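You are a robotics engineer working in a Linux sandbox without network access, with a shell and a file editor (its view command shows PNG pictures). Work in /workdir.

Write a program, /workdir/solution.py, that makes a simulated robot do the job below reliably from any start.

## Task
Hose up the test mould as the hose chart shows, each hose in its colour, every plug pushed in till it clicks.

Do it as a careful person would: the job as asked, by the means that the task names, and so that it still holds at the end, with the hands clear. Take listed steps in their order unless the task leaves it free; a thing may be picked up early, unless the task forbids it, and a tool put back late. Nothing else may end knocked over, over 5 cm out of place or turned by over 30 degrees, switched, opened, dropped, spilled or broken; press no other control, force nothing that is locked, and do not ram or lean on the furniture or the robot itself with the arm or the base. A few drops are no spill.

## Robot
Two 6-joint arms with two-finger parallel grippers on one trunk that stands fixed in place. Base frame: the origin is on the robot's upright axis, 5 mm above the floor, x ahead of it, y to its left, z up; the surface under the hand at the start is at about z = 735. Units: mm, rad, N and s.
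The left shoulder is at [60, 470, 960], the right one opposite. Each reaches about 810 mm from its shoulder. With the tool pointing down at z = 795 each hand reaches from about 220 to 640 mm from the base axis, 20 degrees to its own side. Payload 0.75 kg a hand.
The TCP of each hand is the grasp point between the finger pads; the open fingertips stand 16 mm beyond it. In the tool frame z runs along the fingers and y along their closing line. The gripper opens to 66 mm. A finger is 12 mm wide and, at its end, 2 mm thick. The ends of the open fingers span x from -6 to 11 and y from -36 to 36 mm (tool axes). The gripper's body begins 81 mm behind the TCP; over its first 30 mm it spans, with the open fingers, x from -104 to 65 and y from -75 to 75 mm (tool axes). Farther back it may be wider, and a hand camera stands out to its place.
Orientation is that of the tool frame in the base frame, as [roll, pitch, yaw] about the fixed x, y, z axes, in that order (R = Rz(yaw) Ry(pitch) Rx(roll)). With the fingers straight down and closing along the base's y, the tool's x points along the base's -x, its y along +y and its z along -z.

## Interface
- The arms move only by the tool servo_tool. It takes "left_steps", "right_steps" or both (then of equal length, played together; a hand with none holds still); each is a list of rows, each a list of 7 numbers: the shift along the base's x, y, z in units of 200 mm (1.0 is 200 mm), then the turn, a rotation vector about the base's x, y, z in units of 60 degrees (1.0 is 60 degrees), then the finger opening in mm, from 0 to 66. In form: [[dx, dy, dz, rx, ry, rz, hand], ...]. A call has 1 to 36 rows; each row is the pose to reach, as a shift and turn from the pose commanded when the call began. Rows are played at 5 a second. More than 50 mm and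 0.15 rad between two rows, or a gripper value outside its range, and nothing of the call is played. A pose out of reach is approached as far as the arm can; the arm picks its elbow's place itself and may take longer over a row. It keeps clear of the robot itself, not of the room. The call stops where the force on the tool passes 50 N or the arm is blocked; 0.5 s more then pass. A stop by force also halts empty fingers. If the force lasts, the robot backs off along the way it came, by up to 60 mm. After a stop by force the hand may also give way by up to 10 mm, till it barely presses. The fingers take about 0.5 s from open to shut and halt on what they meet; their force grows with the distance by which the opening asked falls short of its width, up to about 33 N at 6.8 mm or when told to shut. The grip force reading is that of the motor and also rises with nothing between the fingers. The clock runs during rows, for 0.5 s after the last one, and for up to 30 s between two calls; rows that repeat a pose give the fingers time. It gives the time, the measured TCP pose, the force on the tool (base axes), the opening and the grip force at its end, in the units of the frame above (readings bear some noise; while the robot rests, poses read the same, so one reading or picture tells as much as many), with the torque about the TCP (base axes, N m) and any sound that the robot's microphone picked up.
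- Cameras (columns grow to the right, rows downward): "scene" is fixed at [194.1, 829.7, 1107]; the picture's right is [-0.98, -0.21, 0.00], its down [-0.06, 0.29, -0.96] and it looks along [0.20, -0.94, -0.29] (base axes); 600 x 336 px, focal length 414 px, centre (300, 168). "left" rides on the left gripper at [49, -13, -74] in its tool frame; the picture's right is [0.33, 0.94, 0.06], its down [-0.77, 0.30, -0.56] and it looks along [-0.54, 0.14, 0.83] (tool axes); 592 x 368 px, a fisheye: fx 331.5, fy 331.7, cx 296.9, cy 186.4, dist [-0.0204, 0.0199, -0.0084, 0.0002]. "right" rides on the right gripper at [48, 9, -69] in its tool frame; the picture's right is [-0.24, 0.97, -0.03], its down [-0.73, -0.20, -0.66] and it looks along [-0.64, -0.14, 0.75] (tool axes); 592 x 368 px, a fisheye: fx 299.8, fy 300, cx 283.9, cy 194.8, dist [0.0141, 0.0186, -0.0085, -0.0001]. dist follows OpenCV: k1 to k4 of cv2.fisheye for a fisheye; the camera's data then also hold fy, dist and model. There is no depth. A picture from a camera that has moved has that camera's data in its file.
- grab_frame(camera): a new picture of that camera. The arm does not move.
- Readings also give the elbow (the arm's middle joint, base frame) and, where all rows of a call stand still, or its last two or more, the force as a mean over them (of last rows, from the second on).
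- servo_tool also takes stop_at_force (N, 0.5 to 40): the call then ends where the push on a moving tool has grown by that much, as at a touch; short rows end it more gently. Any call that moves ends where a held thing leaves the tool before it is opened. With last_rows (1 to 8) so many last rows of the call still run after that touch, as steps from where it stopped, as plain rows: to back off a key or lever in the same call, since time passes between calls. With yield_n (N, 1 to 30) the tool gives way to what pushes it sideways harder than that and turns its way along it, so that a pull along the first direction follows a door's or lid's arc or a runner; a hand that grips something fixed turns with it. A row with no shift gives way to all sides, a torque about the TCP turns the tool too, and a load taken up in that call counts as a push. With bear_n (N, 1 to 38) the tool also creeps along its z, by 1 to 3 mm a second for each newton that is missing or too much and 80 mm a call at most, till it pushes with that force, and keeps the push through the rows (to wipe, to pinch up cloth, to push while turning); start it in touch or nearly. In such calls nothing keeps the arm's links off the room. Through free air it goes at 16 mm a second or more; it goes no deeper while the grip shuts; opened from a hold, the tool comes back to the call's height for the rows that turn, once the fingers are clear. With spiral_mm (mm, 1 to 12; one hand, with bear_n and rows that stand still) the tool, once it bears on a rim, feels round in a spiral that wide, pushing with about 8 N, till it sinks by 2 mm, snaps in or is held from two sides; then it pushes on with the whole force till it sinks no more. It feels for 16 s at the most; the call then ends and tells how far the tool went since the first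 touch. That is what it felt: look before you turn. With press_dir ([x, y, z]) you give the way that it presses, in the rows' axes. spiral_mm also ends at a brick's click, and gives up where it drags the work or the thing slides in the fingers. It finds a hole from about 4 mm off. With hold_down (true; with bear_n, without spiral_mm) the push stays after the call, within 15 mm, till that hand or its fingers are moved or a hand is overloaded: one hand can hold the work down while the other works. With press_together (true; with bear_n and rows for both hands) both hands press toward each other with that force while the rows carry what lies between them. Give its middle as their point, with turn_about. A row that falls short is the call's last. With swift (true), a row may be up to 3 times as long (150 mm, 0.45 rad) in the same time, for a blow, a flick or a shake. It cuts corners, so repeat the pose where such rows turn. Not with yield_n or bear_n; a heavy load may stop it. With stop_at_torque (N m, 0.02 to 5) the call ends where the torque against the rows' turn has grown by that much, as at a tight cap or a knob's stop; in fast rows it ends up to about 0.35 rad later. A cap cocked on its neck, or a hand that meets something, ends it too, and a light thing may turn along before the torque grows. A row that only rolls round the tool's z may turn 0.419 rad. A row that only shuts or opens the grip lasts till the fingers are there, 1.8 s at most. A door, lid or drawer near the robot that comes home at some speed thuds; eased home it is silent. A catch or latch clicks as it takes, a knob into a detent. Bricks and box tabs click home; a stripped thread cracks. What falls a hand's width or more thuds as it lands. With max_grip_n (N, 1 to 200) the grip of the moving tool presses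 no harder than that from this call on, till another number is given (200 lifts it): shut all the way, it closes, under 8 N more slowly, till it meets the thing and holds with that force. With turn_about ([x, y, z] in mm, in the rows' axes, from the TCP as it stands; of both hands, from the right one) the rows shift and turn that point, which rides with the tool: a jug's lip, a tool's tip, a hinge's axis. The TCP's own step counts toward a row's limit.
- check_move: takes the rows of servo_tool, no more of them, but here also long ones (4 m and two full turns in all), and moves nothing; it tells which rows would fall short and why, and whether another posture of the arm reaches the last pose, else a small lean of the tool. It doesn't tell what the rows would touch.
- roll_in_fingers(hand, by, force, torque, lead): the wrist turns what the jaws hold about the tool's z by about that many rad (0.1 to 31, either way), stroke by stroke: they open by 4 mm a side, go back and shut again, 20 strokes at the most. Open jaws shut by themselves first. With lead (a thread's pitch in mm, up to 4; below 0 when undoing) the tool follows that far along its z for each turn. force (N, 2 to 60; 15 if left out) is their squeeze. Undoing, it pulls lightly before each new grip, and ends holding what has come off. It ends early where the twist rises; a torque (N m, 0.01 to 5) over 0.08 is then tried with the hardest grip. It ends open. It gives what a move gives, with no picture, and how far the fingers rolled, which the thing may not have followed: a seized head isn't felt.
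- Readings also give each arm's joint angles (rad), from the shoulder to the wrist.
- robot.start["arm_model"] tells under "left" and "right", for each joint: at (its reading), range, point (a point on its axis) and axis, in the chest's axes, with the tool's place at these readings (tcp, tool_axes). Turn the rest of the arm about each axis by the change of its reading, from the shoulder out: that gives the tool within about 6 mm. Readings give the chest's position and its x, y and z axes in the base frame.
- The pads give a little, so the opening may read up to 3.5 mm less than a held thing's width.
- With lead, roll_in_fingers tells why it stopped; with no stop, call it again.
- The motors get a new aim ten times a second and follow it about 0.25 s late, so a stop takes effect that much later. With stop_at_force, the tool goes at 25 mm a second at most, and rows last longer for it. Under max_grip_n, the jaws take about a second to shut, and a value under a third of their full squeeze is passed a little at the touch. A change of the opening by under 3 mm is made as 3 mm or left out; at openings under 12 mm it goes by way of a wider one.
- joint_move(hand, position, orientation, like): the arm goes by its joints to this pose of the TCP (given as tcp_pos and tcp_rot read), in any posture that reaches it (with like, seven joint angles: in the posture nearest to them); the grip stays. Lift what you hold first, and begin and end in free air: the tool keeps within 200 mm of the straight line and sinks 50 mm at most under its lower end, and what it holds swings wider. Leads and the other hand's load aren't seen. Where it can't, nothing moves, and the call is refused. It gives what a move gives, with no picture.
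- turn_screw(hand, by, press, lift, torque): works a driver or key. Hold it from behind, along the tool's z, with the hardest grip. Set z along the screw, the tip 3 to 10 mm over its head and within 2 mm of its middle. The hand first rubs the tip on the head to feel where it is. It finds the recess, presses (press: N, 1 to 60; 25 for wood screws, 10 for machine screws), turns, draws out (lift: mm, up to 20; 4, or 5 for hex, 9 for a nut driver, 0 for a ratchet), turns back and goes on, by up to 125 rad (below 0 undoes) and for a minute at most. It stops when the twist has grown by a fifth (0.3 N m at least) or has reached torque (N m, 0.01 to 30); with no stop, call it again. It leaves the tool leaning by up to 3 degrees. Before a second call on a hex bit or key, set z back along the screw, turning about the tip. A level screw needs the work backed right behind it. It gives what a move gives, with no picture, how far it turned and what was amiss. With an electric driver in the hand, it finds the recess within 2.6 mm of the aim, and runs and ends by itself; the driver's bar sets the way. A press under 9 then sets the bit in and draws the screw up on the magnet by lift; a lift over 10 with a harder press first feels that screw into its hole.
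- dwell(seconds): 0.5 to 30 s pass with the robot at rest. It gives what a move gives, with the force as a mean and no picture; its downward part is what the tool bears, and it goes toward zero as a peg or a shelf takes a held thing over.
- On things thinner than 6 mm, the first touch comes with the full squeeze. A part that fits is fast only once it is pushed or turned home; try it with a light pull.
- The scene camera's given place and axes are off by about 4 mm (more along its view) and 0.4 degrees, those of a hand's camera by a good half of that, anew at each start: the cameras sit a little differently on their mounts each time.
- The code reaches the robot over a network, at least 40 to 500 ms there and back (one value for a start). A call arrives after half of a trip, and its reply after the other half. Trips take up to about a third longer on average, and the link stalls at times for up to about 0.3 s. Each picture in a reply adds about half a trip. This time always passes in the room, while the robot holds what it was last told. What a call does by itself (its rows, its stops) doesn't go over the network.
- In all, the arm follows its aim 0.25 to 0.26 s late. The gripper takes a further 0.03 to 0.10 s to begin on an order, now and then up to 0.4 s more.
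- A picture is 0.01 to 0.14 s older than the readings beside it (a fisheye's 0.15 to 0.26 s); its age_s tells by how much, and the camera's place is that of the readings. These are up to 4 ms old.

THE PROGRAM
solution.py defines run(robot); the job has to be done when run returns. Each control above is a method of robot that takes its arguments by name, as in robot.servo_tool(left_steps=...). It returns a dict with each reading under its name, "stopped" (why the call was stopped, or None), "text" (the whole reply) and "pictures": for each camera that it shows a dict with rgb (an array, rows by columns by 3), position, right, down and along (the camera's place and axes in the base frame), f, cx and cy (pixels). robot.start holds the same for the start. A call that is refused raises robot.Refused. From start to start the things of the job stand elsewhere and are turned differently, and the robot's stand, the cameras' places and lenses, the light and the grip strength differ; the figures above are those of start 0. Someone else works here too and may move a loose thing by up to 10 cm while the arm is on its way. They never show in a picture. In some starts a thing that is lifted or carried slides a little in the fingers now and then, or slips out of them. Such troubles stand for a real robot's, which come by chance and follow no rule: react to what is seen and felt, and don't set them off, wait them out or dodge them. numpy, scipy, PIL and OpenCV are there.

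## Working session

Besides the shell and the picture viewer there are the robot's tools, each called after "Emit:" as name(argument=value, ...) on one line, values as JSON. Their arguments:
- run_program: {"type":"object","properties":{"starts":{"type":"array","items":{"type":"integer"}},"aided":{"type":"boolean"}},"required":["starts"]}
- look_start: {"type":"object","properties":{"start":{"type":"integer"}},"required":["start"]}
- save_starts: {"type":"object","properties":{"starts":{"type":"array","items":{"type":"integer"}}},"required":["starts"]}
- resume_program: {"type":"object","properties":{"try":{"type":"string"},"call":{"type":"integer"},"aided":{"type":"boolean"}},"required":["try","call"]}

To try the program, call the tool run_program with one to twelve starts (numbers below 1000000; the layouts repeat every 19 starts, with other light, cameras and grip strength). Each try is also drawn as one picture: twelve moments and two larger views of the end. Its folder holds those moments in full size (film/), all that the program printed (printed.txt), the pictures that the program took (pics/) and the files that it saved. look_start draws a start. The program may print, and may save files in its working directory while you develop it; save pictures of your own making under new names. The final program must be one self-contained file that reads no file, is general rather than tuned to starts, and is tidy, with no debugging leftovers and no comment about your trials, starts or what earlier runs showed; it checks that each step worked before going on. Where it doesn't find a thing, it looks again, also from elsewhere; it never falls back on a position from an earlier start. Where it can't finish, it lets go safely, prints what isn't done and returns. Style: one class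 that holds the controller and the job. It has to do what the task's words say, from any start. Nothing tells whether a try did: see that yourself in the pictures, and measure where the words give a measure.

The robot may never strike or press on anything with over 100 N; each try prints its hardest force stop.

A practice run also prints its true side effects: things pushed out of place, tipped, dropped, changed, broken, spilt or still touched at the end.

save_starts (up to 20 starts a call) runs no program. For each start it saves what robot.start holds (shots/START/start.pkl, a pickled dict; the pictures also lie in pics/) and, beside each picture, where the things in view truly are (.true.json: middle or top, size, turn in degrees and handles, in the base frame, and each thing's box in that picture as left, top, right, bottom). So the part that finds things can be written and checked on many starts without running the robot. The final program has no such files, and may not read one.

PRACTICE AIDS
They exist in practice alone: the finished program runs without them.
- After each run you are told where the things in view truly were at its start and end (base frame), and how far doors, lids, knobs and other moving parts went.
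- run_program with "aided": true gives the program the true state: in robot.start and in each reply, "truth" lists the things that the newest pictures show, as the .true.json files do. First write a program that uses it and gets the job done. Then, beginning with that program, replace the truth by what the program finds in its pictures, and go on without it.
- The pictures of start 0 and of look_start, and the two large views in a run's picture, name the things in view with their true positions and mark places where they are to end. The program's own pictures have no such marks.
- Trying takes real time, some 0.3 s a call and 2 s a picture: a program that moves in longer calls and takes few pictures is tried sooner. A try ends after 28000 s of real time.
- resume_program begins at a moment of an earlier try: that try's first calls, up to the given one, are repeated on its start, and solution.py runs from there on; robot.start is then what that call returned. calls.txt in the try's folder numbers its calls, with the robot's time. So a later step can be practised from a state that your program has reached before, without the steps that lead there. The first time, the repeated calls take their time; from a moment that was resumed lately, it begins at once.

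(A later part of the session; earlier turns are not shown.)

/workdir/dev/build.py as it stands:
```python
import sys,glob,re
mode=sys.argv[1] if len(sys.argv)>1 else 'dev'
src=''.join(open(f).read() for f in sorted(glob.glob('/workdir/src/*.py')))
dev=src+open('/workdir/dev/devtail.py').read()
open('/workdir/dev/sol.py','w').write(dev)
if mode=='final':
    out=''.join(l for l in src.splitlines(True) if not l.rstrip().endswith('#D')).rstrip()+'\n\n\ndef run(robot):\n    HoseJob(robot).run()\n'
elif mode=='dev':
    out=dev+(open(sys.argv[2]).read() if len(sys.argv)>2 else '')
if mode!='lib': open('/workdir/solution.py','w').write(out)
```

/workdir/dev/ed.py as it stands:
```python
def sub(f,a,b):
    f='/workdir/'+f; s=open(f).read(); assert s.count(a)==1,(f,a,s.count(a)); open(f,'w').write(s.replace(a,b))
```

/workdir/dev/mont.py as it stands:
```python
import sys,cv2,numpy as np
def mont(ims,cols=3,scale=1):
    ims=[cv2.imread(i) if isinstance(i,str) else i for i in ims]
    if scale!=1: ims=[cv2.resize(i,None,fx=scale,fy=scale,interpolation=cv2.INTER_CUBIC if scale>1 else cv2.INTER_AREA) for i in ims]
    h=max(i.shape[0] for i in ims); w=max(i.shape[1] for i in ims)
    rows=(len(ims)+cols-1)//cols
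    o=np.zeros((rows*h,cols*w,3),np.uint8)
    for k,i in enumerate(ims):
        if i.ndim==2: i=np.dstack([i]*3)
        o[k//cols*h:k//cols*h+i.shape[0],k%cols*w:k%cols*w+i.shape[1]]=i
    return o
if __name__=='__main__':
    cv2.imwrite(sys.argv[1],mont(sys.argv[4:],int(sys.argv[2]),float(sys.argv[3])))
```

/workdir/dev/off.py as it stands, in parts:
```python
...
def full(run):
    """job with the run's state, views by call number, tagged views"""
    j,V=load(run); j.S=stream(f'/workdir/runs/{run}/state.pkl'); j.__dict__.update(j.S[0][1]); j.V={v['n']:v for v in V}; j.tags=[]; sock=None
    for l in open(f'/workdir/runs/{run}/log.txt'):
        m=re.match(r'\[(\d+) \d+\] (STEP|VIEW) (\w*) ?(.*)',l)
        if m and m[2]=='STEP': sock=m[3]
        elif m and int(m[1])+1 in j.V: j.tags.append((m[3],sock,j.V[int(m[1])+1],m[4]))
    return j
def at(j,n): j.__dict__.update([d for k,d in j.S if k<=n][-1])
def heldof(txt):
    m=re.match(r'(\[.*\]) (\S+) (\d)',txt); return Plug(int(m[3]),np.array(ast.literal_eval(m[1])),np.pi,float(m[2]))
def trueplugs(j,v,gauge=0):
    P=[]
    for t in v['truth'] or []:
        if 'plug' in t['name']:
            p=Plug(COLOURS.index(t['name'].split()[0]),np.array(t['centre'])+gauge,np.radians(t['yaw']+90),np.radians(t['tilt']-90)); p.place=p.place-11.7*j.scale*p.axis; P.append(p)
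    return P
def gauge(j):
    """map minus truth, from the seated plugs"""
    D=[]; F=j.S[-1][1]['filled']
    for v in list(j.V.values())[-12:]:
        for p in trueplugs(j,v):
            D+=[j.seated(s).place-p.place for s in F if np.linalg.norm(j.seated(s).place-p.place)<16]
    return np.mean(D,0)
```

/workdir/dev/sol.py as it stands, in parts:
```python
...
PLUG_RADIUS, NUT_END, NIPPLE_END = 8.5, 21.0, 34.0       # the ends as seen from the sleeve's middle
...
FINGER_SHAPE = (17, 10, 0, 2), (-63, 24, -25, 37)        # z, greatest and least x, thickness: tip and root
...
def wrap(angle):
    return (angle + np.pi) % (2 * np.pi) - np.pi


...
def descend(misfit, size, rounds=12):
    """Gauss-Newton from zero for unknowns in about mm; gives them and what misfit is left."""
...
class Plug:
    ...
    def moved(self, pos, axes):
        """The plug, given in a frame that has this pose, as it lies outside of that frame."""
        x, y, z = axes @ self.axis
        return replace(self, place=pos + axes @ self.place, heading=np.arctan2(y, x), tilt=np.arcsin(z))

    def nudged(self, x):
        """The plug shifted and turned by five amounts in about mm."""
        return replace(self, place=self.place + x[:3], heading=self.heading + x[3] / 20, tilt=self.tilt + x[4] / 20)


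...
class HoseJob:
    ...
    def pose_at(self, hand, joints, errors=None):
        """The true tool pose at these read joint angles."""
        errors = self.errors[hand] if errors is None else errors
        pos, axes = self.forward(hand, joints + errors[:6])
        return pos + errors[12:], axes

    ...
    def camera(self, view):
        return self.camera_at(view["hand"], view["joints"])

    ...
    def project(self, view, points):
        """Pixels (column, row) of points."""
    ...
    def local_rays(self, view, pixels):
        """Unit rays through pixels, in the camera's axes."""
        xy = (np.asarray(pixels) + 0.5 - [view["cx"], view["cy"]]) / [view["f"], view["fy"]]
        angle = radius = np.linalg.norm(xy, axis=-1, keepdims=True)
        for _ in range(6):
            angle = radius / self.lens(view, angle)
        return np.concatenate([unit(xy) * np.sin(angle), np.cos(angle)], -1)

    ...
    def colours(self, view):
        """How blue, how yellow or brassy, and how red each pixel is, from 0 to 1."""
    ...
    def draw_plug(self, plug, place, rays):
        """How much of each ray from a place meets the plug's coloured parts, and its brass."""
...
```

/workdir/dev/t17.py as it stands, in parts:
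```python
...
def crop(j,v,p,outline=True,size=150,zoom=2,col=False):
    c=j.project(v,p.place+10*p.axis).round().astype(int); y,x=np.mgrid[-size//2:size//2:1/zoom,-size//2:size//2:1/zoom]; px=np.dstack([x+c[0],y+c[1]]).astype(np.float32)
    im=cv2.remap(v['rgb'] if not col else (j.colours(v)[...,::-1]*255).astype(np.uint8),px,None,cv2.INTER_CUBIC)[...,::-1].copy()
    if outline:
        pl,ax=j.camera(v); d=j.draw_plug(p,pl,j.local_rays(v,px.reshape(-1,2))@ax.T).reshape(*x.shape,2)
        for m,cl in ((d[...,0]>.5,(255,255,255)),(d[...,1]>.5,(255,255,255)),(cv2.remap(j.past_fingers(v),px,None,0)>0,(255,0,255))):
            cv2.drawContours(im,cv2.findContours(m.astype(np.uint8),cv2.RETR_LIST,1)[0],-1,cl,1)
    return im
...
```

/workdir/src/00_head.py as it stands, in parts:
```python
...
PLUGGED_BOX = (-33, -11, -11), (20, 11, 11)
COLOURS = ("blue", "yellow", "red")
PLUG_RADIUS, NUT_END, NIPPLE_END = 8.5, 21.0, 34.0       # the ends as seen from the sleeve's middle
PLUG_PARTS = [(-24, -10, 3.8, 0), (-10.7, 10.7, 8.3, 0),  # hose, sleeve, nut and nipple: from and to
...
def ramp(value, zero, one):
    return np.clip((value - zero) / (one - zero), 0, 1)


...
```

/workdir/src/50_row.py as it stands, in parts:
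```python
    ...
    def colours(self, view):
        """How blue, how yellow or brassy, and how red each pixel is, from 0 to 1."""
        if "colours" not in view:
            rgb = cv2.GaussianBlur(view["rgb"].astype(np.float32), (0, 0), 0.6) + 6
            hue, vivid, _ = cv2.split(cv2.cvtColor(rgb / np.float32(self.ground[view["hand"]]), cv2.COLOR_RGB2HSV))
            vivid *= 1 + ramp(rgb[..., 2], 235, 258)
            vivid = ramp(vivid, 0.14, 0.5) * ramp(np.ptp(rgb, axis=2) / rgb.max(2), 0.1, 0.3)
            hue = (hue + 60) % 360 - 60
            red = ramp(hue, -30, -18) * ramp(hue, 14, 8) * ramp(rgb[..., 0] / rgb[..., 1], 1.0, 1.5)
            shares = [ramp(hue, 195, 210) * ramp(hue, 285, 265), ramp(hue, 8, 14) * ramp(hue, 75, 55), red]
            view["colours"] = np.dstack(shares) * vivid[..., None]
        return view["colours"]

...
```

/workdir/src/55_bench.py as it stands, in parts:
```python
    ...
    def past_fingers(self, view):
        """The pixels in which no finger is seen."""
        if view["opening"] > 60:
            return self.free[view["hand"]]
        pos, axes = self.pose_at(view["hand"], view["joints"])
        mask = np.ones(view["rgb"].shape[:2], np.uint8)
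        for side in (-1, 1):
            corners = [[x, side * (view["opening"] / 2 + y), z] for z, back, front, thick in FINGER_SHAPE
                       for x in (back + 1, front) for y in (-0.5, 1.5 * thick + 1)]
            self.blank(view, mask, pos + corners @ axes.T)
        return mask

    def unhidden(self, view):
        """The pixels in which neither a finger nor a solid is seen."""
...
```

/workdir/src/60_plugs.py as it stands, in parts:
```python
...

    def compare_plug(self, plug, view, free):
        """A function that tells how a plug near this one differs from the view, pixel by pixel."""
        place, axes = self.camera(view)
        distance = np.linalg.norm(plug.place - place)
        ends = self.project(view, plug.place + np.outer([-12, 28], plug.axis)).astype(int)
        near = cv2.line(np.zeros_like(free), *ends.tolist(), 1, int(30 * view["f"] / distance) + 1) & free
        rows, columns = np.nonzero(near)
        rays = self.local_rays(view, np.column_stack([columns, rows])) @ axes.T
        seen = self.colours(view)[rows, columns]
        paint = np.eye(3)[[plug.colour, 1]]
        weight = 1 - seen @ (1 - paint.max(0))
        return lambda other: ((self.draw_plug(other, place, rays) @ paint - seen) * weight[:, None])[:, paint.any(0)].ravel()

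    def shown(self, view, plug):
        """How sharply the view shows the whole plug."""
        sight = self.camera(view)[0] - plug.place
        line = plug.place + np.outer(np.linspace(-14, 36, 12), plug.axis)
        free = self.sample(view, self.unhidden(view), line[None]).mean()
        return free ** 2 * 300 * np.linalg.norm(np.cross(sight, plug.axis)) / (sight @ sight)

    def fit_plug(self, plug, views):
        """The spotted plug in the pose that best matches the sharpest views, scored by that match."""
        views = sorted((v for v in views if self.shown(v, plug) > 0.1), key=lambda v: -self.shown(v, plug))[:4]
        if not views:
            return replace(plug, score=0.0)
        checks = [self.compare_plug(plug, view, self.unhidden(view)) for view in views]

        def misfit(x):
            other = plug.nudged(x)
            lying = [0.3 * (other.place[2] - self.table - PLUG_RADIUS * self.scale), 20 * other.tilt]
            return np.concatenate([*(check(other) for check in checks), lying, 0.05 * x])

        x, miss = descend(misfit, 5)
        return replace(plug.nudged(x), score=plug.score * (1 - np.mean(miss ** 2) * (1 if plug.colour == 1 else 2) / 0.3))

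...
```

View /workdir/w/a.png

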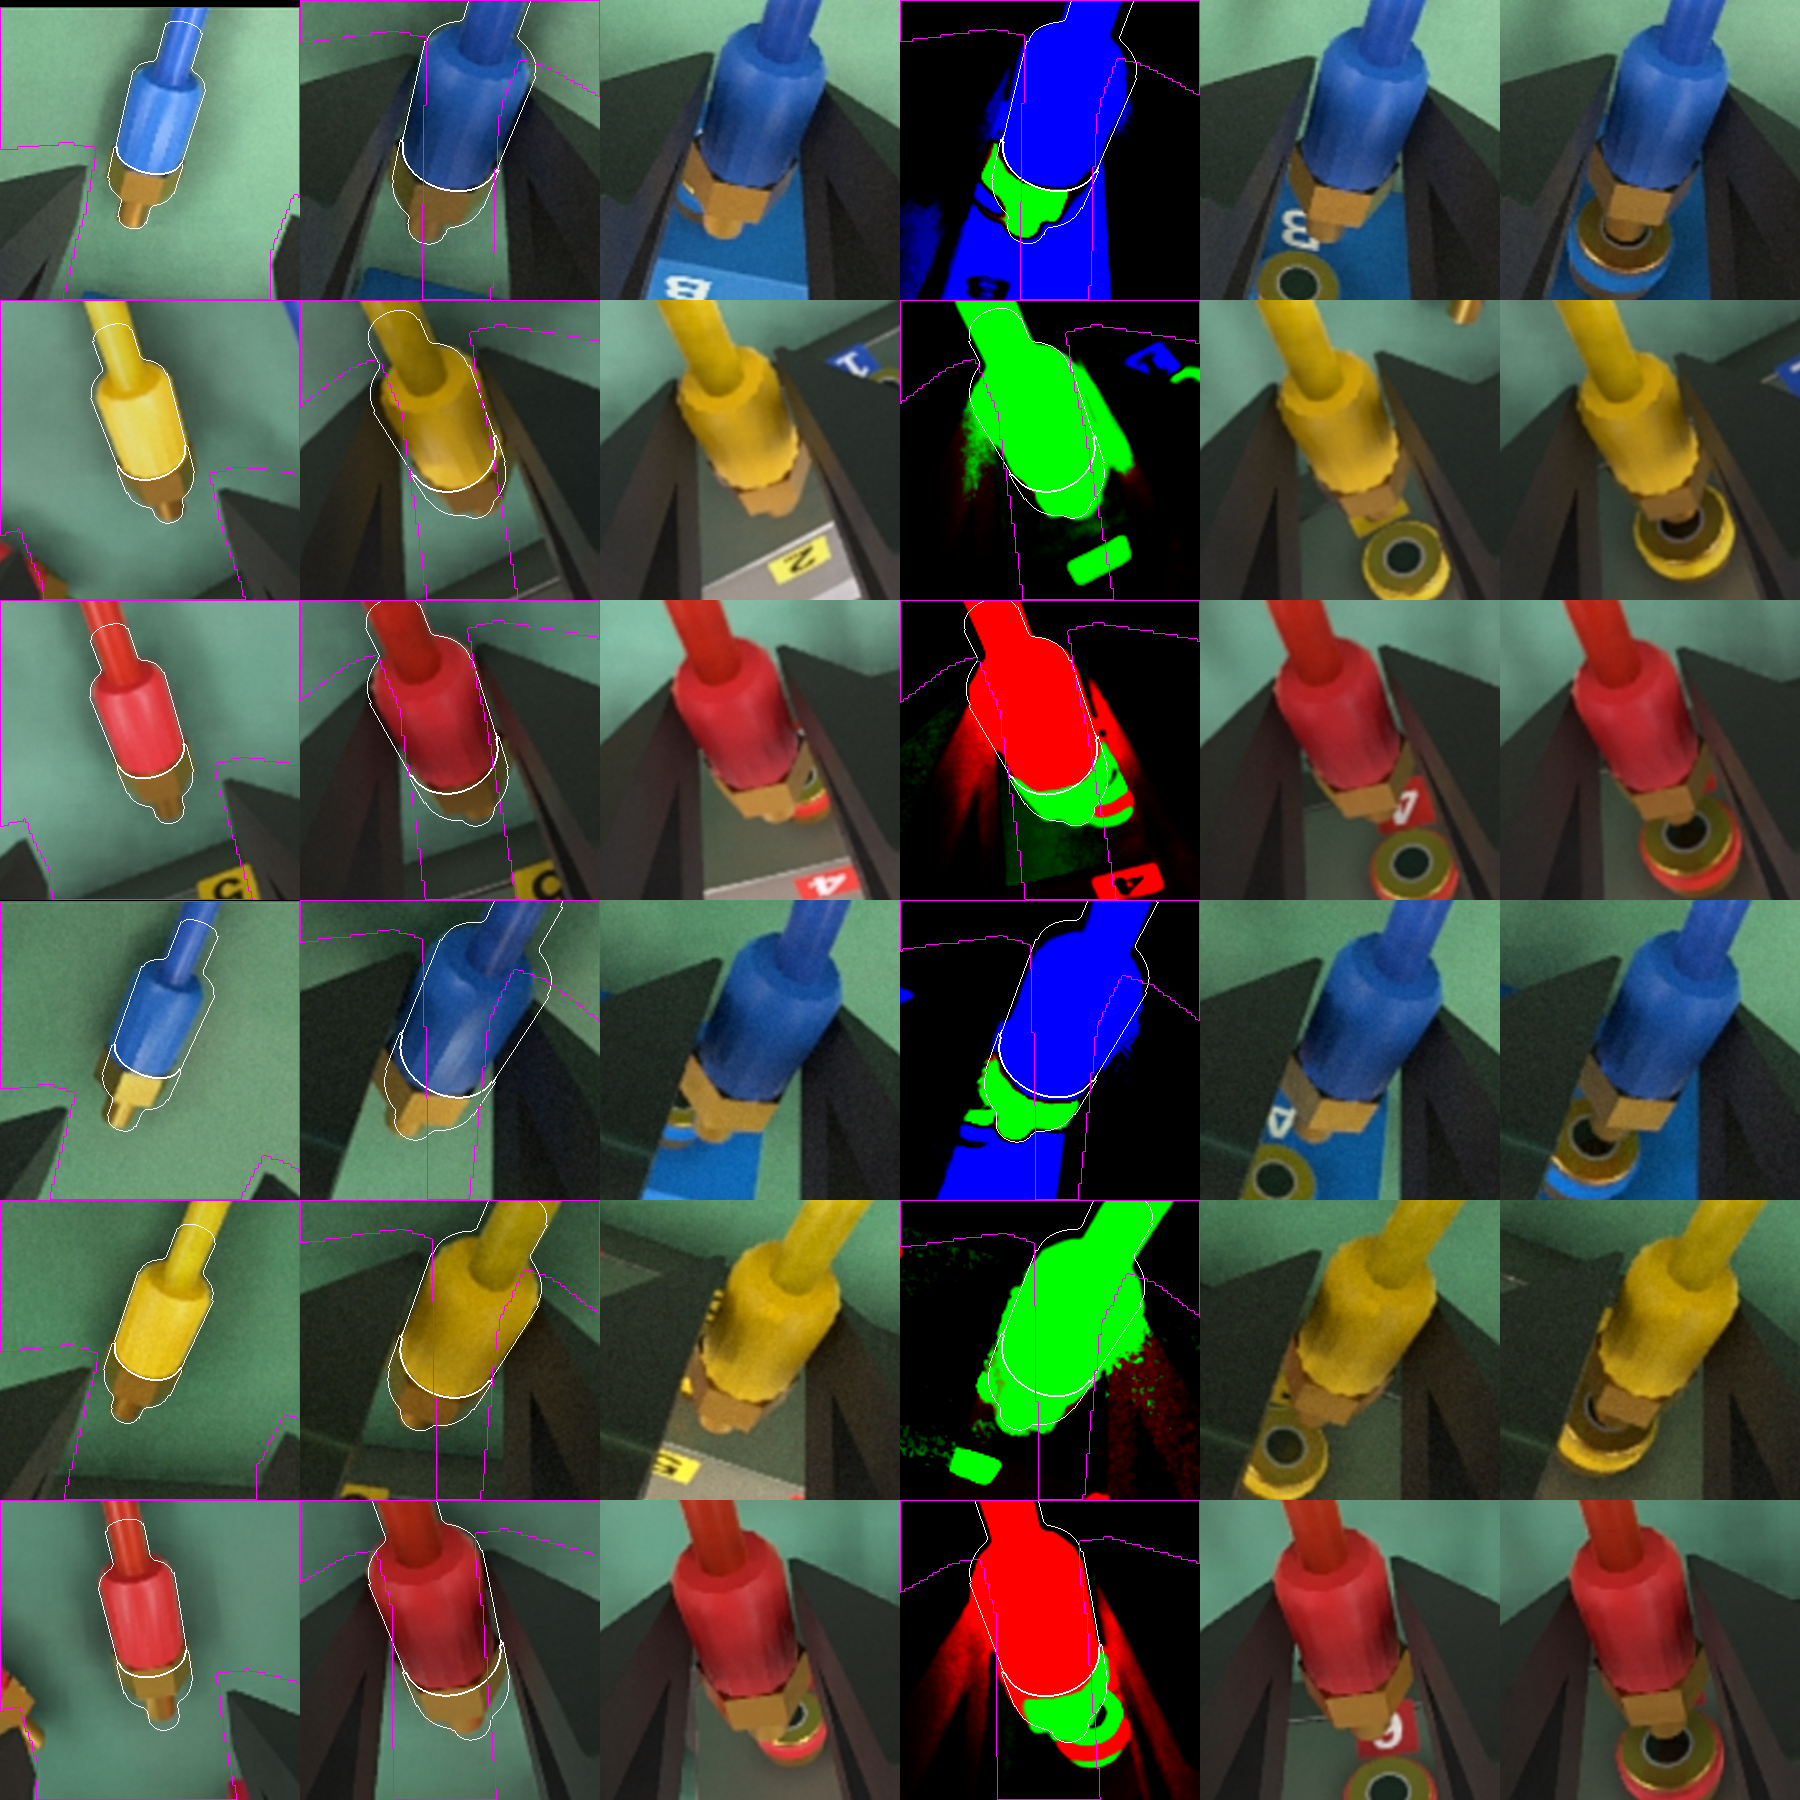

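```bash
cd /workdir && cat > dev/t21.py <<'EOF'
from off import *
from t17 import crop
def fit_held(j,view,held,wy=3,wp=0.5):
    hand=view['hand']; pos,axes=j.pose_at(hand,view['joints']); place,cam=j.camera(view)
    plug=held.moved(pos,axes)
    ends=j.project(view,plug.place+np.outer([-12,28],plug.axis)).astype(int)
    near=cv2.line(np.zeros(view['rgb'].shape[:2],np.uint8),*ends.tolist(),1,110)
    rows,cols=np.nonzero(near)
    rays=j.local_rays(view,np.column_stack([cols,rows]))@cam.T
    seen=j.colours(view)[rows,cols]; paint=np.eye(3)[[plug.colour,1]]
    plain=np.column_stack([j.unhidden(view)[rows,cols],j.past_fingers(view)[rows,cols],j.unhidden(view)[rows,cols]])
    def misfit(x):
        d=j.draw_plug(held.nudged(x).moved(pos,axes),place,rays)
        r=(d@paint-seen*np.maximum(plain,d.sum(1,keepdims=True)))[:,paint.any(0)].ravel()
        return np.r_[r,x*[wp,wy,wp,wy,wp]]
    x,m=descend(misfit,5,20)
    return held.nudged(x),np.mean(m**2)
if __name__=='__main__':
  I=[]
  for run in sys.argv[1:]:
    j=full(run); g=gauge(j)
    for tag,s,v,txt in j.tags:
        if tag in('grip','way'):
            at(j,v['n']); h=heldof(txt); pos,ax=j.pose_at(v['hand'],v['joints']); p=min(trueplugs(j,v,g),key=lambda p:np.linalg.norm(p.place-pos)); q=p.moved(-pos@ax,ax.T)
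            f,m=fit_held(j,v,h)
            B=np.array([h.axis,[0,1,0],np.cross(h.axis,[0,1,0])]); tip=lambda p:p.place+NIPPLE_END*j.scale*p.axis
            e=lambda a:np.r_[B@(tip(a)-tip(q)),np.degrees([wrap(a.heading-q.heading),a.tilt-q.tilt])].round(1)
            print(v['n'],s,v['hand'][0],tag.ljust(4),'prior',e(h),'fit',e(f),round(m,3))
            I.append(crop(j,v,f.moved(pos,ax),size=160,zoom=1.5))
  cv2.imwrite('w/a.png',mont(I[:48],8))
EOF
python3 - <<'EOF'
import sys; sys.path.insert(0,'dev')
from ed import sub
sub('src/55_bench.py','''            corners = [[x, side * (view["opening"] / 2 + y), z] for z, back, front, thick in FINGER_SHAPE
                       for x in (back + 1, front) for y in (-0.5, 1.5 * thick + 1)]''','''            corners = [[x, side * (view["opening"] / 2 + y), z] for z, back, front, thick in FINGER_SHAPE
                       for x in (back, front) for y in (0.15 * thick - 0.5, 1.5 * thick + 1)]''')
EOF
python3 dev/build.py lib; time python3 dev/t21.py 008_start16 008_start14
```

```text
76 B l grip prior [-3.7 -0.9 -1.1  1.6  1. ] fit [-1.9 -0.9  1.2  0.8 -1. ] 0.028
79 B l way  prior [-4.  -1.2 -1.1  1.1  1. ] fit [-0.4 -1.1 -0.8  0.7 -0.1] 0.031
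107 A l grip prior [ 1.2 -0.2  0.3 -0.2  0. ] fit [ 0.9 -0.1 -0.4 -0.4 -0.2] 0.014
110 A l way  prior [ 1.3 -0.7  0.   0.5 -0.1] fit [ 1.9 -0.6 -1.6  0.7 -0.2] 0.022
137 3 l grip prior [ 2.9 -0.2 -0.6  1.  -0.1] fit [ 2.5  0.1 -0.6  1.  -2.7] 0.025
140 3 l way  prior [ 3.2 -0.1  0.5  0.6 -0.6] fit [ 3.3  0.1 -0.4  1.5 -2.2] 0.02
152 3 l way  prior [ 2.7  0.5 -0.4  0.5  0. ] fit [ 3.1  0.6 -1.3  1.8 -2. ] 0.018
167 3 l way  prior [ 2.8  0.3  0.3 -0.2 -0.7] fit [ 3.4  0.1 -0.3  1.9 -3.5] 0.023
199 1 l grip prior [ 2.6 -0.1 -0.7  0.5  0. ] fit [ 1.6  0.  -0.7  0.5 -1.1] 0.016
202 1 l way  prior [ 2.8 -0.4 -0.8  0.4 -0.3] fit [ 3.2 -0.3 -1.2  1.2 -2.6] 0.02
215 1 l way  prior [ 2.7  0.1 -1.  -0.3  0.5] fit [ 2.8  0.1 -1.4  0.3 -1.5] 0.019
230 1 l way  prior [ 2.6  0.1 -1.   0.7  0.9] fit [ 2.8  0.4 -1.2  1.1 -1.9] 0.019
266 1 l grip prior [ 2.   0.  -0.8  0.8  0. ] fit [ 1.4  0.  -1.3  1.1 -0.4] 0.017
269 1 l way  prior [ 1.7  0.1 -0.7  0.2  0.2] fit [ 1.9  0.  -1.3  0.9 -1.1] 0.02
284 1 l way  prior [ 2.6 -0.6 -0.9  0.8 -0.1] fit [ 3.1 -0.7 -1.4  1.7 -2.4] 0.02
297 1 l way  prior [ 2.5  0.2 -0.5 -0.1 -0. ] fit [ 3.   0.2 -0.8  0.7 -2.7] 0.019
336 2 r grip prior [-4.8  1.2  1.7  0.6  0. ] fit [-4.3  1.8  1.9 -0.5 -1.6] 0.044
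339 2 r way  prior [-4.2  0.8  1.3  0.  -0.2] fit [-3.1  1.7  2.5 -1.7 -4.7] 0.068
348 2 r way  prior [-3.3 -0.   1.1  0.8 -0.1] fit [-2.6  0.7  2.2 -0.4 -3.4] 0.066
363 2 r way  prior [-4.2  0.5  0.7  0.6  0.5] fit [-4.   0.7  1.9  0.2 -2. ] 0.071
394 4 r grip prior [ 0.4  0.8  0.3 -0.2 -2. ] fit [-0.9  0.7 -0.4 -0.1  0.2] 0.027
397 4 r way  prior [ 0.5  0.7  0.8  0.2 -2.5] fit [ 0.4  0.6  0.9  0.1 -3.4] 0.023
428 5 r grip prior [-4.   1.8 -0.8 -0.5  0.1] fit [-4.6  1.8  1.2 -0.6 -3.5] 0.047
431 5 r way  prior [-3.6  0.7 -0.5 -0.9 -0.2] fit [-4.3  0.9  3.8 -0.5 -6.1] 0.076
446 5 r way  prior [-3.6  0.8 -0.8 -0.6 -0.2] fit [-4.5  1.   3.3 -0.2 -5.3] 0.074
460 5 r way  prior [-3.6 -1.2  2.5  1.5 -5.1] fit [-3.5  0.2  4.  -0.6 -8.5] 0.078
493 1 l grip prior [ 1.4  0.1 -0.6  0.9  0. ] fit [ 0.9  0.3 -1.   0.7 -0.7] 0.018
496 1 l way  prior [ 1.9  0.  -0.3  0.2 -0.3] fit [ 2.6  0.1 -0.8  0.9 -2.2] 0.02
511 1 l way  prior [ 2.3 -0.3 -0.9  0.2 -0.3] fit [ 2.9 -0.2 -1.   0.6 -3.1] 0.02
539 C r grip prior [-0.   0.3 -0.3 -0.4 -0. ] fit [-0.1  0.1  0.8 -0.2 -2.1] 0.018
542 C r way  prior [-1.4  0.2 -1.4  0.3 -0.9] fit [-4.   0.3 -1.8  0.1  2.7] 0.029
557 C r way  prior [-1.3  0.9 -1.1 -0.5 -0.9] fit [-2.8  0.9 -1.9 -0.5  1.8] 0.024
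568 C r way  prior [-0.7  0.4 -1.3  0.5 -0.8] fit [-2.   0.4 -2.3  0.5  1.7] 0.023
605 6 r grip prior [-0.3  0.3 -0.  -0.6  0.1] fit [-4.5 -0.2 -1.8  1.2  7.7] 0.028
608 6 r way  prior [ 0.6  0.6 -0.9 -0.8  0.2] fit [ 1.3  0.6 -1.2 -1.3 -2.9] 0.022
637 D r grip prior [-1.8  0.3  0.  -0.1  0. ] fit [-6.5 -0.3 -2.7  2.5 12.7] 0.05
640 D r way  prior [-2.3  0.1 -0.9  0.2 -0.5] fit [-2.3 -0.2 -2.1  1.1  1.6] 0.027
670 C r grip prior [ -0.4   1.4   1.6  -0.7 -10. ] fit [-3.7  1.5  1.2 -1.  -3.8] 0.031
673 C r way  prior [-0.   0.5  1.3 -0.7 -9.5] fit [-4.5  0.1 -0.9  1.1  1.9] 0.039
74 2 l grip prior [-3.2 -1.4  0.8  0.5 -0. ] fit [-2.4 -1.4  2.1  1.7 -4.5] 0.032
77 2 l way  prior [-2.5 -1.4  1.   0.9  0.1] fit [-0.3 -1.3  1.9  2.7 -7.6] 0.037
106 5 l grip prior [-5.7 -2.2 -0.3  3.   1. ] fit [-4.3 -1.8  3.1  3.7 -7.8] 0.04
109 5 l way  prior [-5.3 -1.4  0.4  1.8  1.3] fit [-3.1 -1.7  3.3  4.3 -8.6] 0.05
120 5 l way  prior [-4.5 -1.2  1.6  2.  -2.1] fit [-3.  -1.9  3.   4.9 -7.8] 0.057
152 3 l grip prior [ 2.1 -1.3  0.6  0.2  0. ] fit [ 1.  -0.9 -0.2  0.3  0.5] 0.012
155 3 l way  prior [ 2.3 -0.9  1.   0.7 -0.2] fit [ 3.2  0.1  0.6  1.2 -3.9] 0.022
164 3 l way  prior [ 2.7 -0.8  1.1  0.8 -1.1] fit [ 3.4  0.4 -0.4  0.8 -3. ] 0.016
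193 B l grip prior [ 2.5 -1.4  0.5  1.2 -0.1] fit [ 1.2 -0.7 -0.2  1.3 -0.2] 0.01
196 B l way  prior [ 4.  -0.2  0.4  0.7 -0.7] fit [ 3.8  0.7 -1.8  0.5  0.2] 0.015
214 B l way  prior [ 5.2 -0.7 -1.7  0.5  3.1] fit [ 4.3  0.3 -2.4  0.1  1.5] 0.012
246 C r grip prior [-0.1 -0.3  0.5  0.3  0. ] fit [-1.5 -0.2 -1.1  0.7  2.6] 0.02
249 C r way  prior [-0.3 -0.8  0.6  1.2  0.4] fit [-0.8 -0.6 -1.6  1.4  3.2] 0.023
259 C r way  prior [ 0.2 -2.4 -0.6  2.2  2.6] fit [-0.6 -1.8 -1.7  1.7  4.5] 0.021
274 C r way  prior [ 0.  -1.2 -0.2  1.1  1.9] fit [-0.4 -1.2 -2.1  1.6  3.7] 0.02
312 4 r grip prior [ 1.  -0.9  1.1  0.3 -0. ] fit [ 0.5 -1.2 -0.6  0.8  0.3] 0.015
315 4 r way  prior [ 2.6 -0.9  2.4  0.6 -0. ] fit [ 1.6 -1.1  1.2  1.4  0.5] 0.019
330 4 r way  prior [ 2.1 -1.2  1.6  1.5  0. ] fit [-0.  -1.3  0.7  2.1  0.8] 0.016
344 4 r way  prior [ 3.  -0.9  2.7  1.3 -0.5] fit [ 1.5 -0.7  1.5  1.  -0.1] 0.016
380 1 l grip prior [ 1.4 -0.3 -0.6  1.7  0. ] fit [ 1.1  0.3 -0.4  1.5  0.1] 0.013
383 1 l way  prior [ 0.9 -1.  -0.6  0.8  0. ] fit [ 2.1 -0.1 -1.   1.1 -1.7] 0.017
398 1 l way  prior [ 2.5 -1.4 -2.6  1.7  4.5] fit [ 2.6 -0.2 -1.3  1.3 -0.2] 0.015
415 1 l way  prior [ 2.7 -1.6 -2.6  1.7  4. ] fit [ 2.5 -0.5 -1.2  1.3 -1.1] 0.015
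447 A l grip prior [ 4.2 -2.8 -0.8  1.5  0. ] fit [ 2.4 -1.8 -1.   1.  -0.9] 0.009
450 A l way  prior [ 4.8 -1.2 -0.6  2.   0.3] fit [ 3.8  0.1 -2.1  1.1  0.4] 0.013
484 C r grip prior [ 0.5 -0.6  1.4  0.9  0.1] fit [-0.3 -0.4 -0.1  0.6  0.5] 0.011
487 C r way  prior [ 0.5 -1.5  0.6  1.3  0.3] fit [-0.1 -1.3 -2.3  1.4  3.3] 0.019
501 C r way  prior [ 1.  -1.  -0.1  0.6  0.7] fit [ 0.2 -0.9 -2.2  0.9  1.8] 0.017
515 C r way  prior [ 2.6 -1.2 -1.2  1.   3.9] fit [ 1.  -1.1 -1.7  1.3  2.1] 0.012
551 6 r grip prior [-0.5 -1.6  0.1  1.5 -0. ] fit [-0.1 -1.5 -0.8  1.4 -0.2] 0.013
554 6 r way  prior [-0.2 -0.5  1.4  0.5  0.1] fit [ 0.  -0.3  0.9  0.2 -0.1] 0.027
564 6 r way  prior [ 0.8 -1.8 -5.9  2.2 11.6] fit [ 1.3 -1.5 -0.9  2.   0.2] 0.016
579 6 r way  prior [  8.8  -5.8 -17.5  12.9  32.2] fit [ 3.8 -6.1 -3.6 13.9  7.2] 0.014
617 D r grip prior [-3.6 -0.7  0.9  0.9 -0. ] fit [-3.8 -0.1  1.7  0.7  0.5] 0.022
620 D r way  prior [-4.  -1.   1.2  0.6  0.5] fit [-3.  -1.2 -0.4  1.5  4. ] 0.033
632 D r way  prior [-2.9 -1.1  2.   1.1 -2.1] fit [-2.9 -1.2 -0.6  1.8  3.4] 0.036
666 6 r grip prior [1.7 0.3 1.4 0.8 0. ] fit [ 1.2  0.2 -0.1  1.  -0.1] 0.01
669 6 r way  prior [ 1.1 -0.9  0.9  0.8  0.1] fit [ 1.1 -0.8 -0.6  0.5 -0.4] 0.018
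696 C r grip prior [ 0.3 -0.2  0.8  1.4  0. ] fit [-0.2  0.1 -0.5  1.   0.4] 0.012
699 C r way  prior [ 0.7 -1.2  0.8  1.5  0.6] fit [-0.3 -1.  -1.4  1.5  3.4] 0.021
714 C r way  prior [ 1.4 -0.5  0.7 -0.1  0.6] fit [ 0.8 -0.7 -1.4  0.7  2. ] 0.018
729 C r way  prior [ 1.  -2.3 -0.2  2.2  1.9] fit [ 0.3 -1.7 -1.6  1.4  2.8] 0.018
real	0m15.311s
user	0m14.840s
sys	0m0.389s
```

View /workdir/w/a.png

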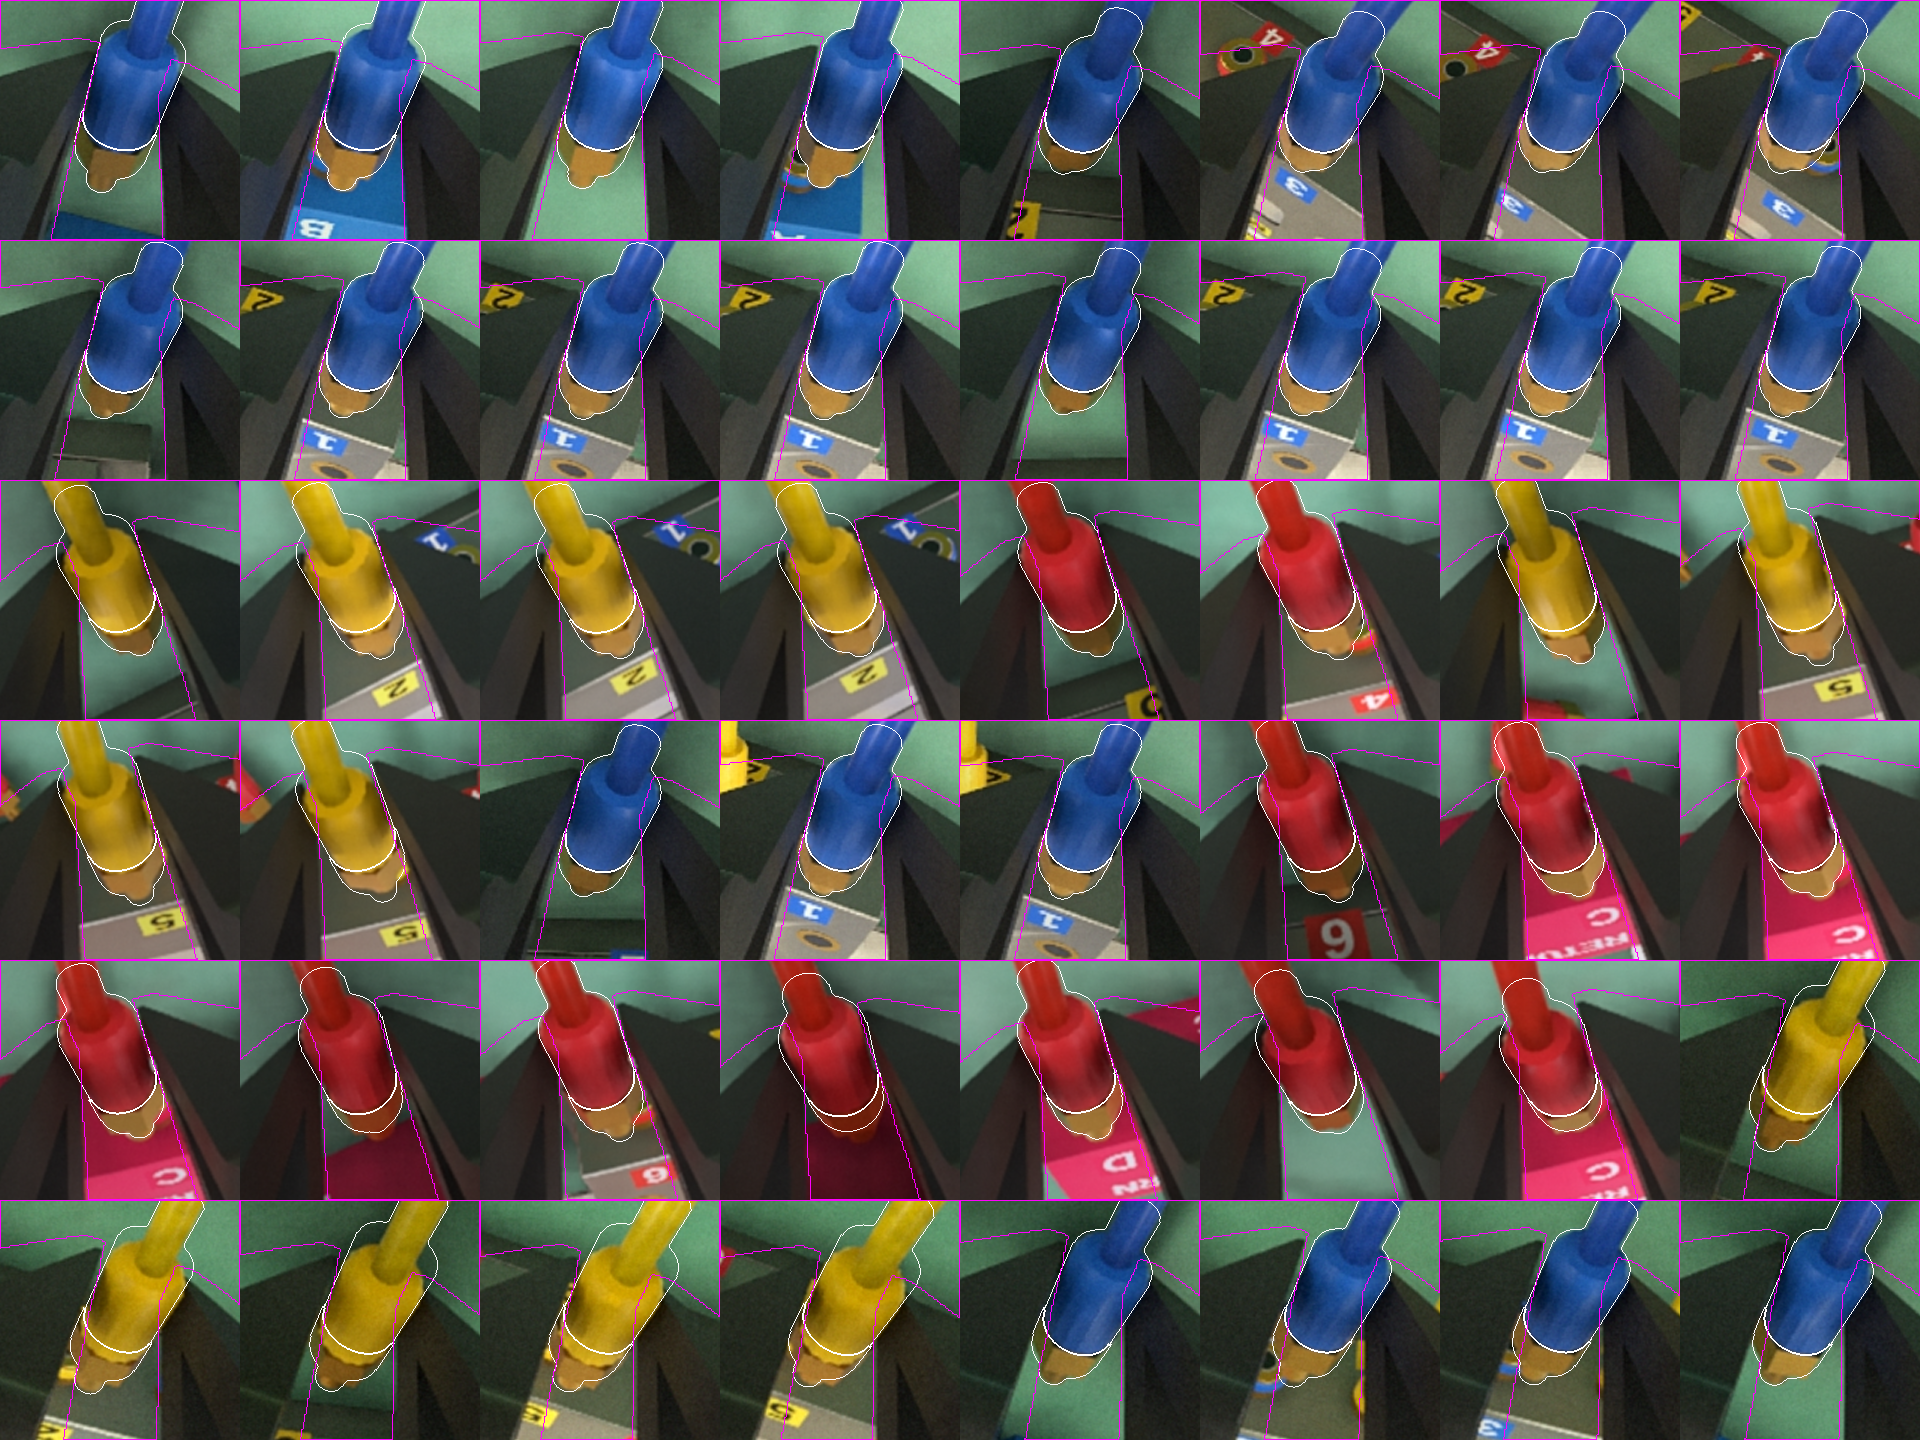

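```bash
cd /workdir && cat > dev/t22.py <<'EOF'
from off import *
from t21 import fit_held
for run in sys.argv[1:]:
    j=full(run); g=gauge(j); done=set()
    for tag,s,v,txt in j.tags:
        if tag in('hover','grip','way') and s in '25' and (tag,s) not in done:
            done.add((tag,s))
            at(j,v['n']); pos,ax=j.pose_at(v['hand'],v['joints']); p=min(trueplugs(j,v,g),key=lambda p:np.linalg.norm(p.place-pos-(tag=='hover')*60*ax[:,2]))
            pl,cam=j.camera(v); y,x=np.mgrid[:368,:592]; d=j.draw_plug(p,pl,j.local_rays(v,np.dstack([x,y]).reshape(-1,2))@cam.T).reshape(368,592,2)
            rgb=cv2.GaussianBlur(v['rgb'].astype(np.float32),(0,0),.6)+6
            hue,viv,_=cv2.split(cv2.cvtColor(rgb/np.float32(j.ground[v['hand']]),cv2.COLOR_RGB2HSV)); h2,v2,_=cv2.split(cv2.cvtColor(rgb,cv2.COLOR_RGB2HSV))
            o=[]
            for k in (0,1):
                m=cv2.erode((d[...,k]>.9).astype(np.uint8),np.ones((7,7)))>0; m&=viv>.4
                o+=[np.percentile(a[m],[10,50,90]).round().astype(int) for a in (hue,100*viv,h2)] if m.any() else []
            print(run[-2:],s,v['hand'][0],tag.ljust(5),*o)
EOF
python3 dev/t22.py 008_start16 008_start14 008_start0 008_start5
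```

```text
16 2 r hover [31 33 36] [58 68 92] [47 52 54] [22 23 25] [67 71 72] [35 36 40]
16 2 r grip  [30 34 35] [76 90 95] [44 45 47] [21 22 22] [66 69 69] [34 35 39]
16 2 r way   [30 33 36] [80 89 96] [43 45 48] [21 22 22] [63 68 68] [35 36 36]
16 5 r hover [30 33 35] [54 66 83] [47 52 55] [23 24 28] [58 66 71] [38 39 46]
16 5 r grip  [28 33 35] [71 88 96] [43 45 47] [19 21 26] [58 68 70] [32 34 43]
16 5 r way   [30 33 36] [80 91 96] [43 45 48] [20 21 21] [61 69 70] [33 33 36]
14 2 l hover [26 29 32] [64 77 93] [49 52 56] [20 21 25] [71 77 79] [38 39 49]
14 2 l grip  [28 31 33] [84 93 96] [46 47 51] [20 21 24] [71 80 82] [36 37 48]
14 2 l way   [28 31 33] [84 92 96] [45 47 51] [17 19 20] [69 71 73] [36 39 40]
14 5 l hover [28 30 33] [76 84 95] [48 49 53] [20 20 22] [71 78 80] [36 38 44]
14 5 l grip  [29 31 33] [88 94 96] [46 47 51] [20 20 22] [69 79 81] [36 37 44]
14 5 l way   [28 31 33] [83 93 97] [46 47 51] [14 18 19] [68 73 75] [33 37 38]
t0 5 r hover [33 37 39] [55 65 78] [49 59 60] [22 24 30] [60 71 72] [35 37 49]
t0 5 r grip  [31 33 35] [79 86 93] [43 45 47] [23 23 34] [56 70 72] [35 36 58]
t0 5 r way   [30 33 35] [77 84 92] [43 45 47] [18 22 23] [66 71 72] [30 35 35]
t0 2 r hover [29 36 41] [53 68 88] [42 59 60] [23 25 31] [42 49 66] [40 50 60]
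t0 2 r grip  [24 32 35] [61 81 94] [39 45 47] [23 25 27] [55 60 64] [40 44 47]
t0 2 r way   [29 32 35] [77 85 92] [42 45 47] [18 22 23] [52 67 70] [35 36 37]
```

```bash
cd /workdir && python3 - <<'EOF'
import sys; sys.path.insert(0,'dev')
from ed import sub
sub('src/50_row.py','''            hue = (hue + 60) % 360 - 60
''','''            view["hue"] = hue = (hue + 60) % 360 - 60
''')
s=open('src/60_plugs.py').read()
a=s.index('    def compare_plug'); b=s.index('    def shown')
s=s[:a]+'''    def compare_plug(self, plug, view, held=False):
        """A function that tells how a plug near this one differs from the view, pixel by pixel.

        Fingers and solids may hide a loose plug; to a held one they are a backdrop of any colour."""
        place, axes = self.camera(view)
        free = self.unhidden(view)
        ends = self.project(view, plug.place + np.outer([-12, 28], plug.axis)).astype(int)
        near = cv2.line(np.zeros_like(free), *ends.tolist(), 1, int(30 * view["f"] / np.linalg.norm(plug.place - place)) + 1)
        pixels = np.nonzero(near if held else near & free)
        rays = self.local_rays(view, np.column_stack(pixels[::-1])) @ axes.T
        shares, hue = self.colours(view)[pixels], view["hue"][pixels]
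        seen = shares[:, [plug.colour, YELLOW]]
        if plug.colour == YELLOW and (seen > 0.8).any():
            brassy = ramp(hue - np.percentile(hue[seen[:, 0] > 0.8], 60), -4, -8)
            seen *= np.column_stack([1 - brassy, brassy])
        weight = 1 - shares.sum(1, keepdims=True) + seen.sum(1, keepdims=True)
        plain = np.column_stack([free[pixels], self.past_fingers(view)[pixels]])

        def misfit(other):
            drawn = self.draw_plug(other, place, rays)
            return (weight * (drawn - seen * np.maximum(plain, drawn.sum(1, keepdims=True)))).ravel()

        return misfit

'''+s[b:]
open('src/60_plugs.py','w').write(s)
sub('src/60_plugs.py','self.compare_plug(plug, view, self.unhidden(view))','self.compare_plug(plug, view)')
sub('src/60_plugs.py','(1 - np.mean(miss ** 2) * (1 if plug.colour == 1 else 2) / 0.3)','(1 - np.mean(miss ** 2) / 0.15)')
sub('src/00_head.py','''COLOURS = ("blue", "yellow", "red")
''','''COLOURS, YELLOW = ("blue", "yellow", "red"), 1
''')
s=open('dev/t21.py').read()
a=s.index('def fit_held'); b=s.index("if __name__")
s=s[:a]+'''def fit_held(j,view,held,wy=3,wp=0.5):
    pose=j.pose_at(view['hand'],view['joints']); check=j.compare_plug(held.moved(*pose),view,True)
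    x,m=descend(lambda x:np.r_[check(held.nudged(x).moved(*pose)),x*[wp,wy,wp,wy,wp]],5,20)
    return held.nudged(x),np.mean(m**2)
'''+s[b:]
s=s.replace("            print(v['n']","            R.append([h.colour,tag=='way',*e(f),m,*(B@(tip(f)-tip(h))),*e(h)])\n            if 0: print(v['n']").replace("  I=[]","  I=[];R=[]")
s+='''
  R=np.array(R); R=R[np.abs(R[:,-1])<3]
  for c in range(3):
    for w in (0,1): r=R[(R[:,0]==c)&(R[:,1]==w)]; print(c,w,len(r),r[:,2:11].mean(0),r[:,2:11].std(0))
'''
open('dev/t21.py','w').write(s)
EOF
python3 dev/build.py lib; python3 dev/t21.py 008_start16 008_start14 008_start0 008_start5; cat dev/t20.py; python3 dev/t20.py | tail -20
```

```text
0 0 22 [ 1.9   0.31 -0.83  0.41 -1.06  0.02 -0.42  0.01 -0.2 ] [1.67 1.08 1.37 0.58 0.75 0.02 0.84 0.57 2.29]
0 1 38 [ 2.79  0.74 -0.77  0.63 -2.12  0.02  0.41 -0.01 -0.19] [1.38 0.99 1.02 0.83 1.44 0.01 1.22 0.73 2.87]
1 0 7 [-3.04  0.09  0.97  1.04  0.03  0.04  0.63 -0.11  1.41] [1.44 1.51 1.92 1.01 2.88 0.01 0.9  0.35 1.26]
1 1 13 [-1.45  0.22  1.5   0.46 -3.86  0.03  1.92  0.22  1.65] [1.07 1.16 1.3  2.06 1.94 0.   1.23 0.59 1.1 ]
2 0 23 [-1.14  0.04 -0.45  0.52  0.75  0.01 -1.05  0.05 -1.18] [1.94 0.72 0.95 0.68 3.14 0.01 1.43 0.39 1.8 ]
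2 1 34 [-0.49 -0.19  0.35  0.56 -1.67  0.02 -0.55  0.13 -0.15] [1.69 0.86 2.49 0.86 5.56 0.01 1.04 0.32 2.2 ]
from off import *
for run in sys.argv[1:]:
    j=full(run); g=gauge(j); out=[]
    for v in [v for t,k,v,_ in j.tags if t=='hover']:
        at(j,v['n']); pos,ax=j.pose_at(v['hand'],v['joints']); p=min(trueplugs(j,v,g),key=lambda p:np.linalg.norm(p.place-pos-60*ax[:,2])); p.score=1
        sv=[j.V[n] for n in sorted(j.V) if n<v['n']][-6:]; p0=replace(p,tilt=0,place=np.r_[p.place[:2],j.table+9]); r=[p.place[2]-j.table-8.5*j.scale,np.degrees(p.tilt)]
        for W in (sv,[v],sv+[v]):
            q=j.fit_plug(p0,W); p0=replace(q,score=1); r+=[(q.place-p.place)@p.axis,q.place[2]-j.table-8.5*j.scale,np.degrees(q.tilt),10*q.score]
        out.append(r)
    out=np.array(out); flat=(out[:,1]==0)&(out[:,0]<np.median(out[:,0])+1.1); np.set_printoptions(formatter={'float':lambda x:'%5.1f'%x})
    print(run,flat.sum()); print(out[flat].mean(0),out[flat].std(0),abs(out[flat]).max(0),*out[~flat],sep='\n')
```

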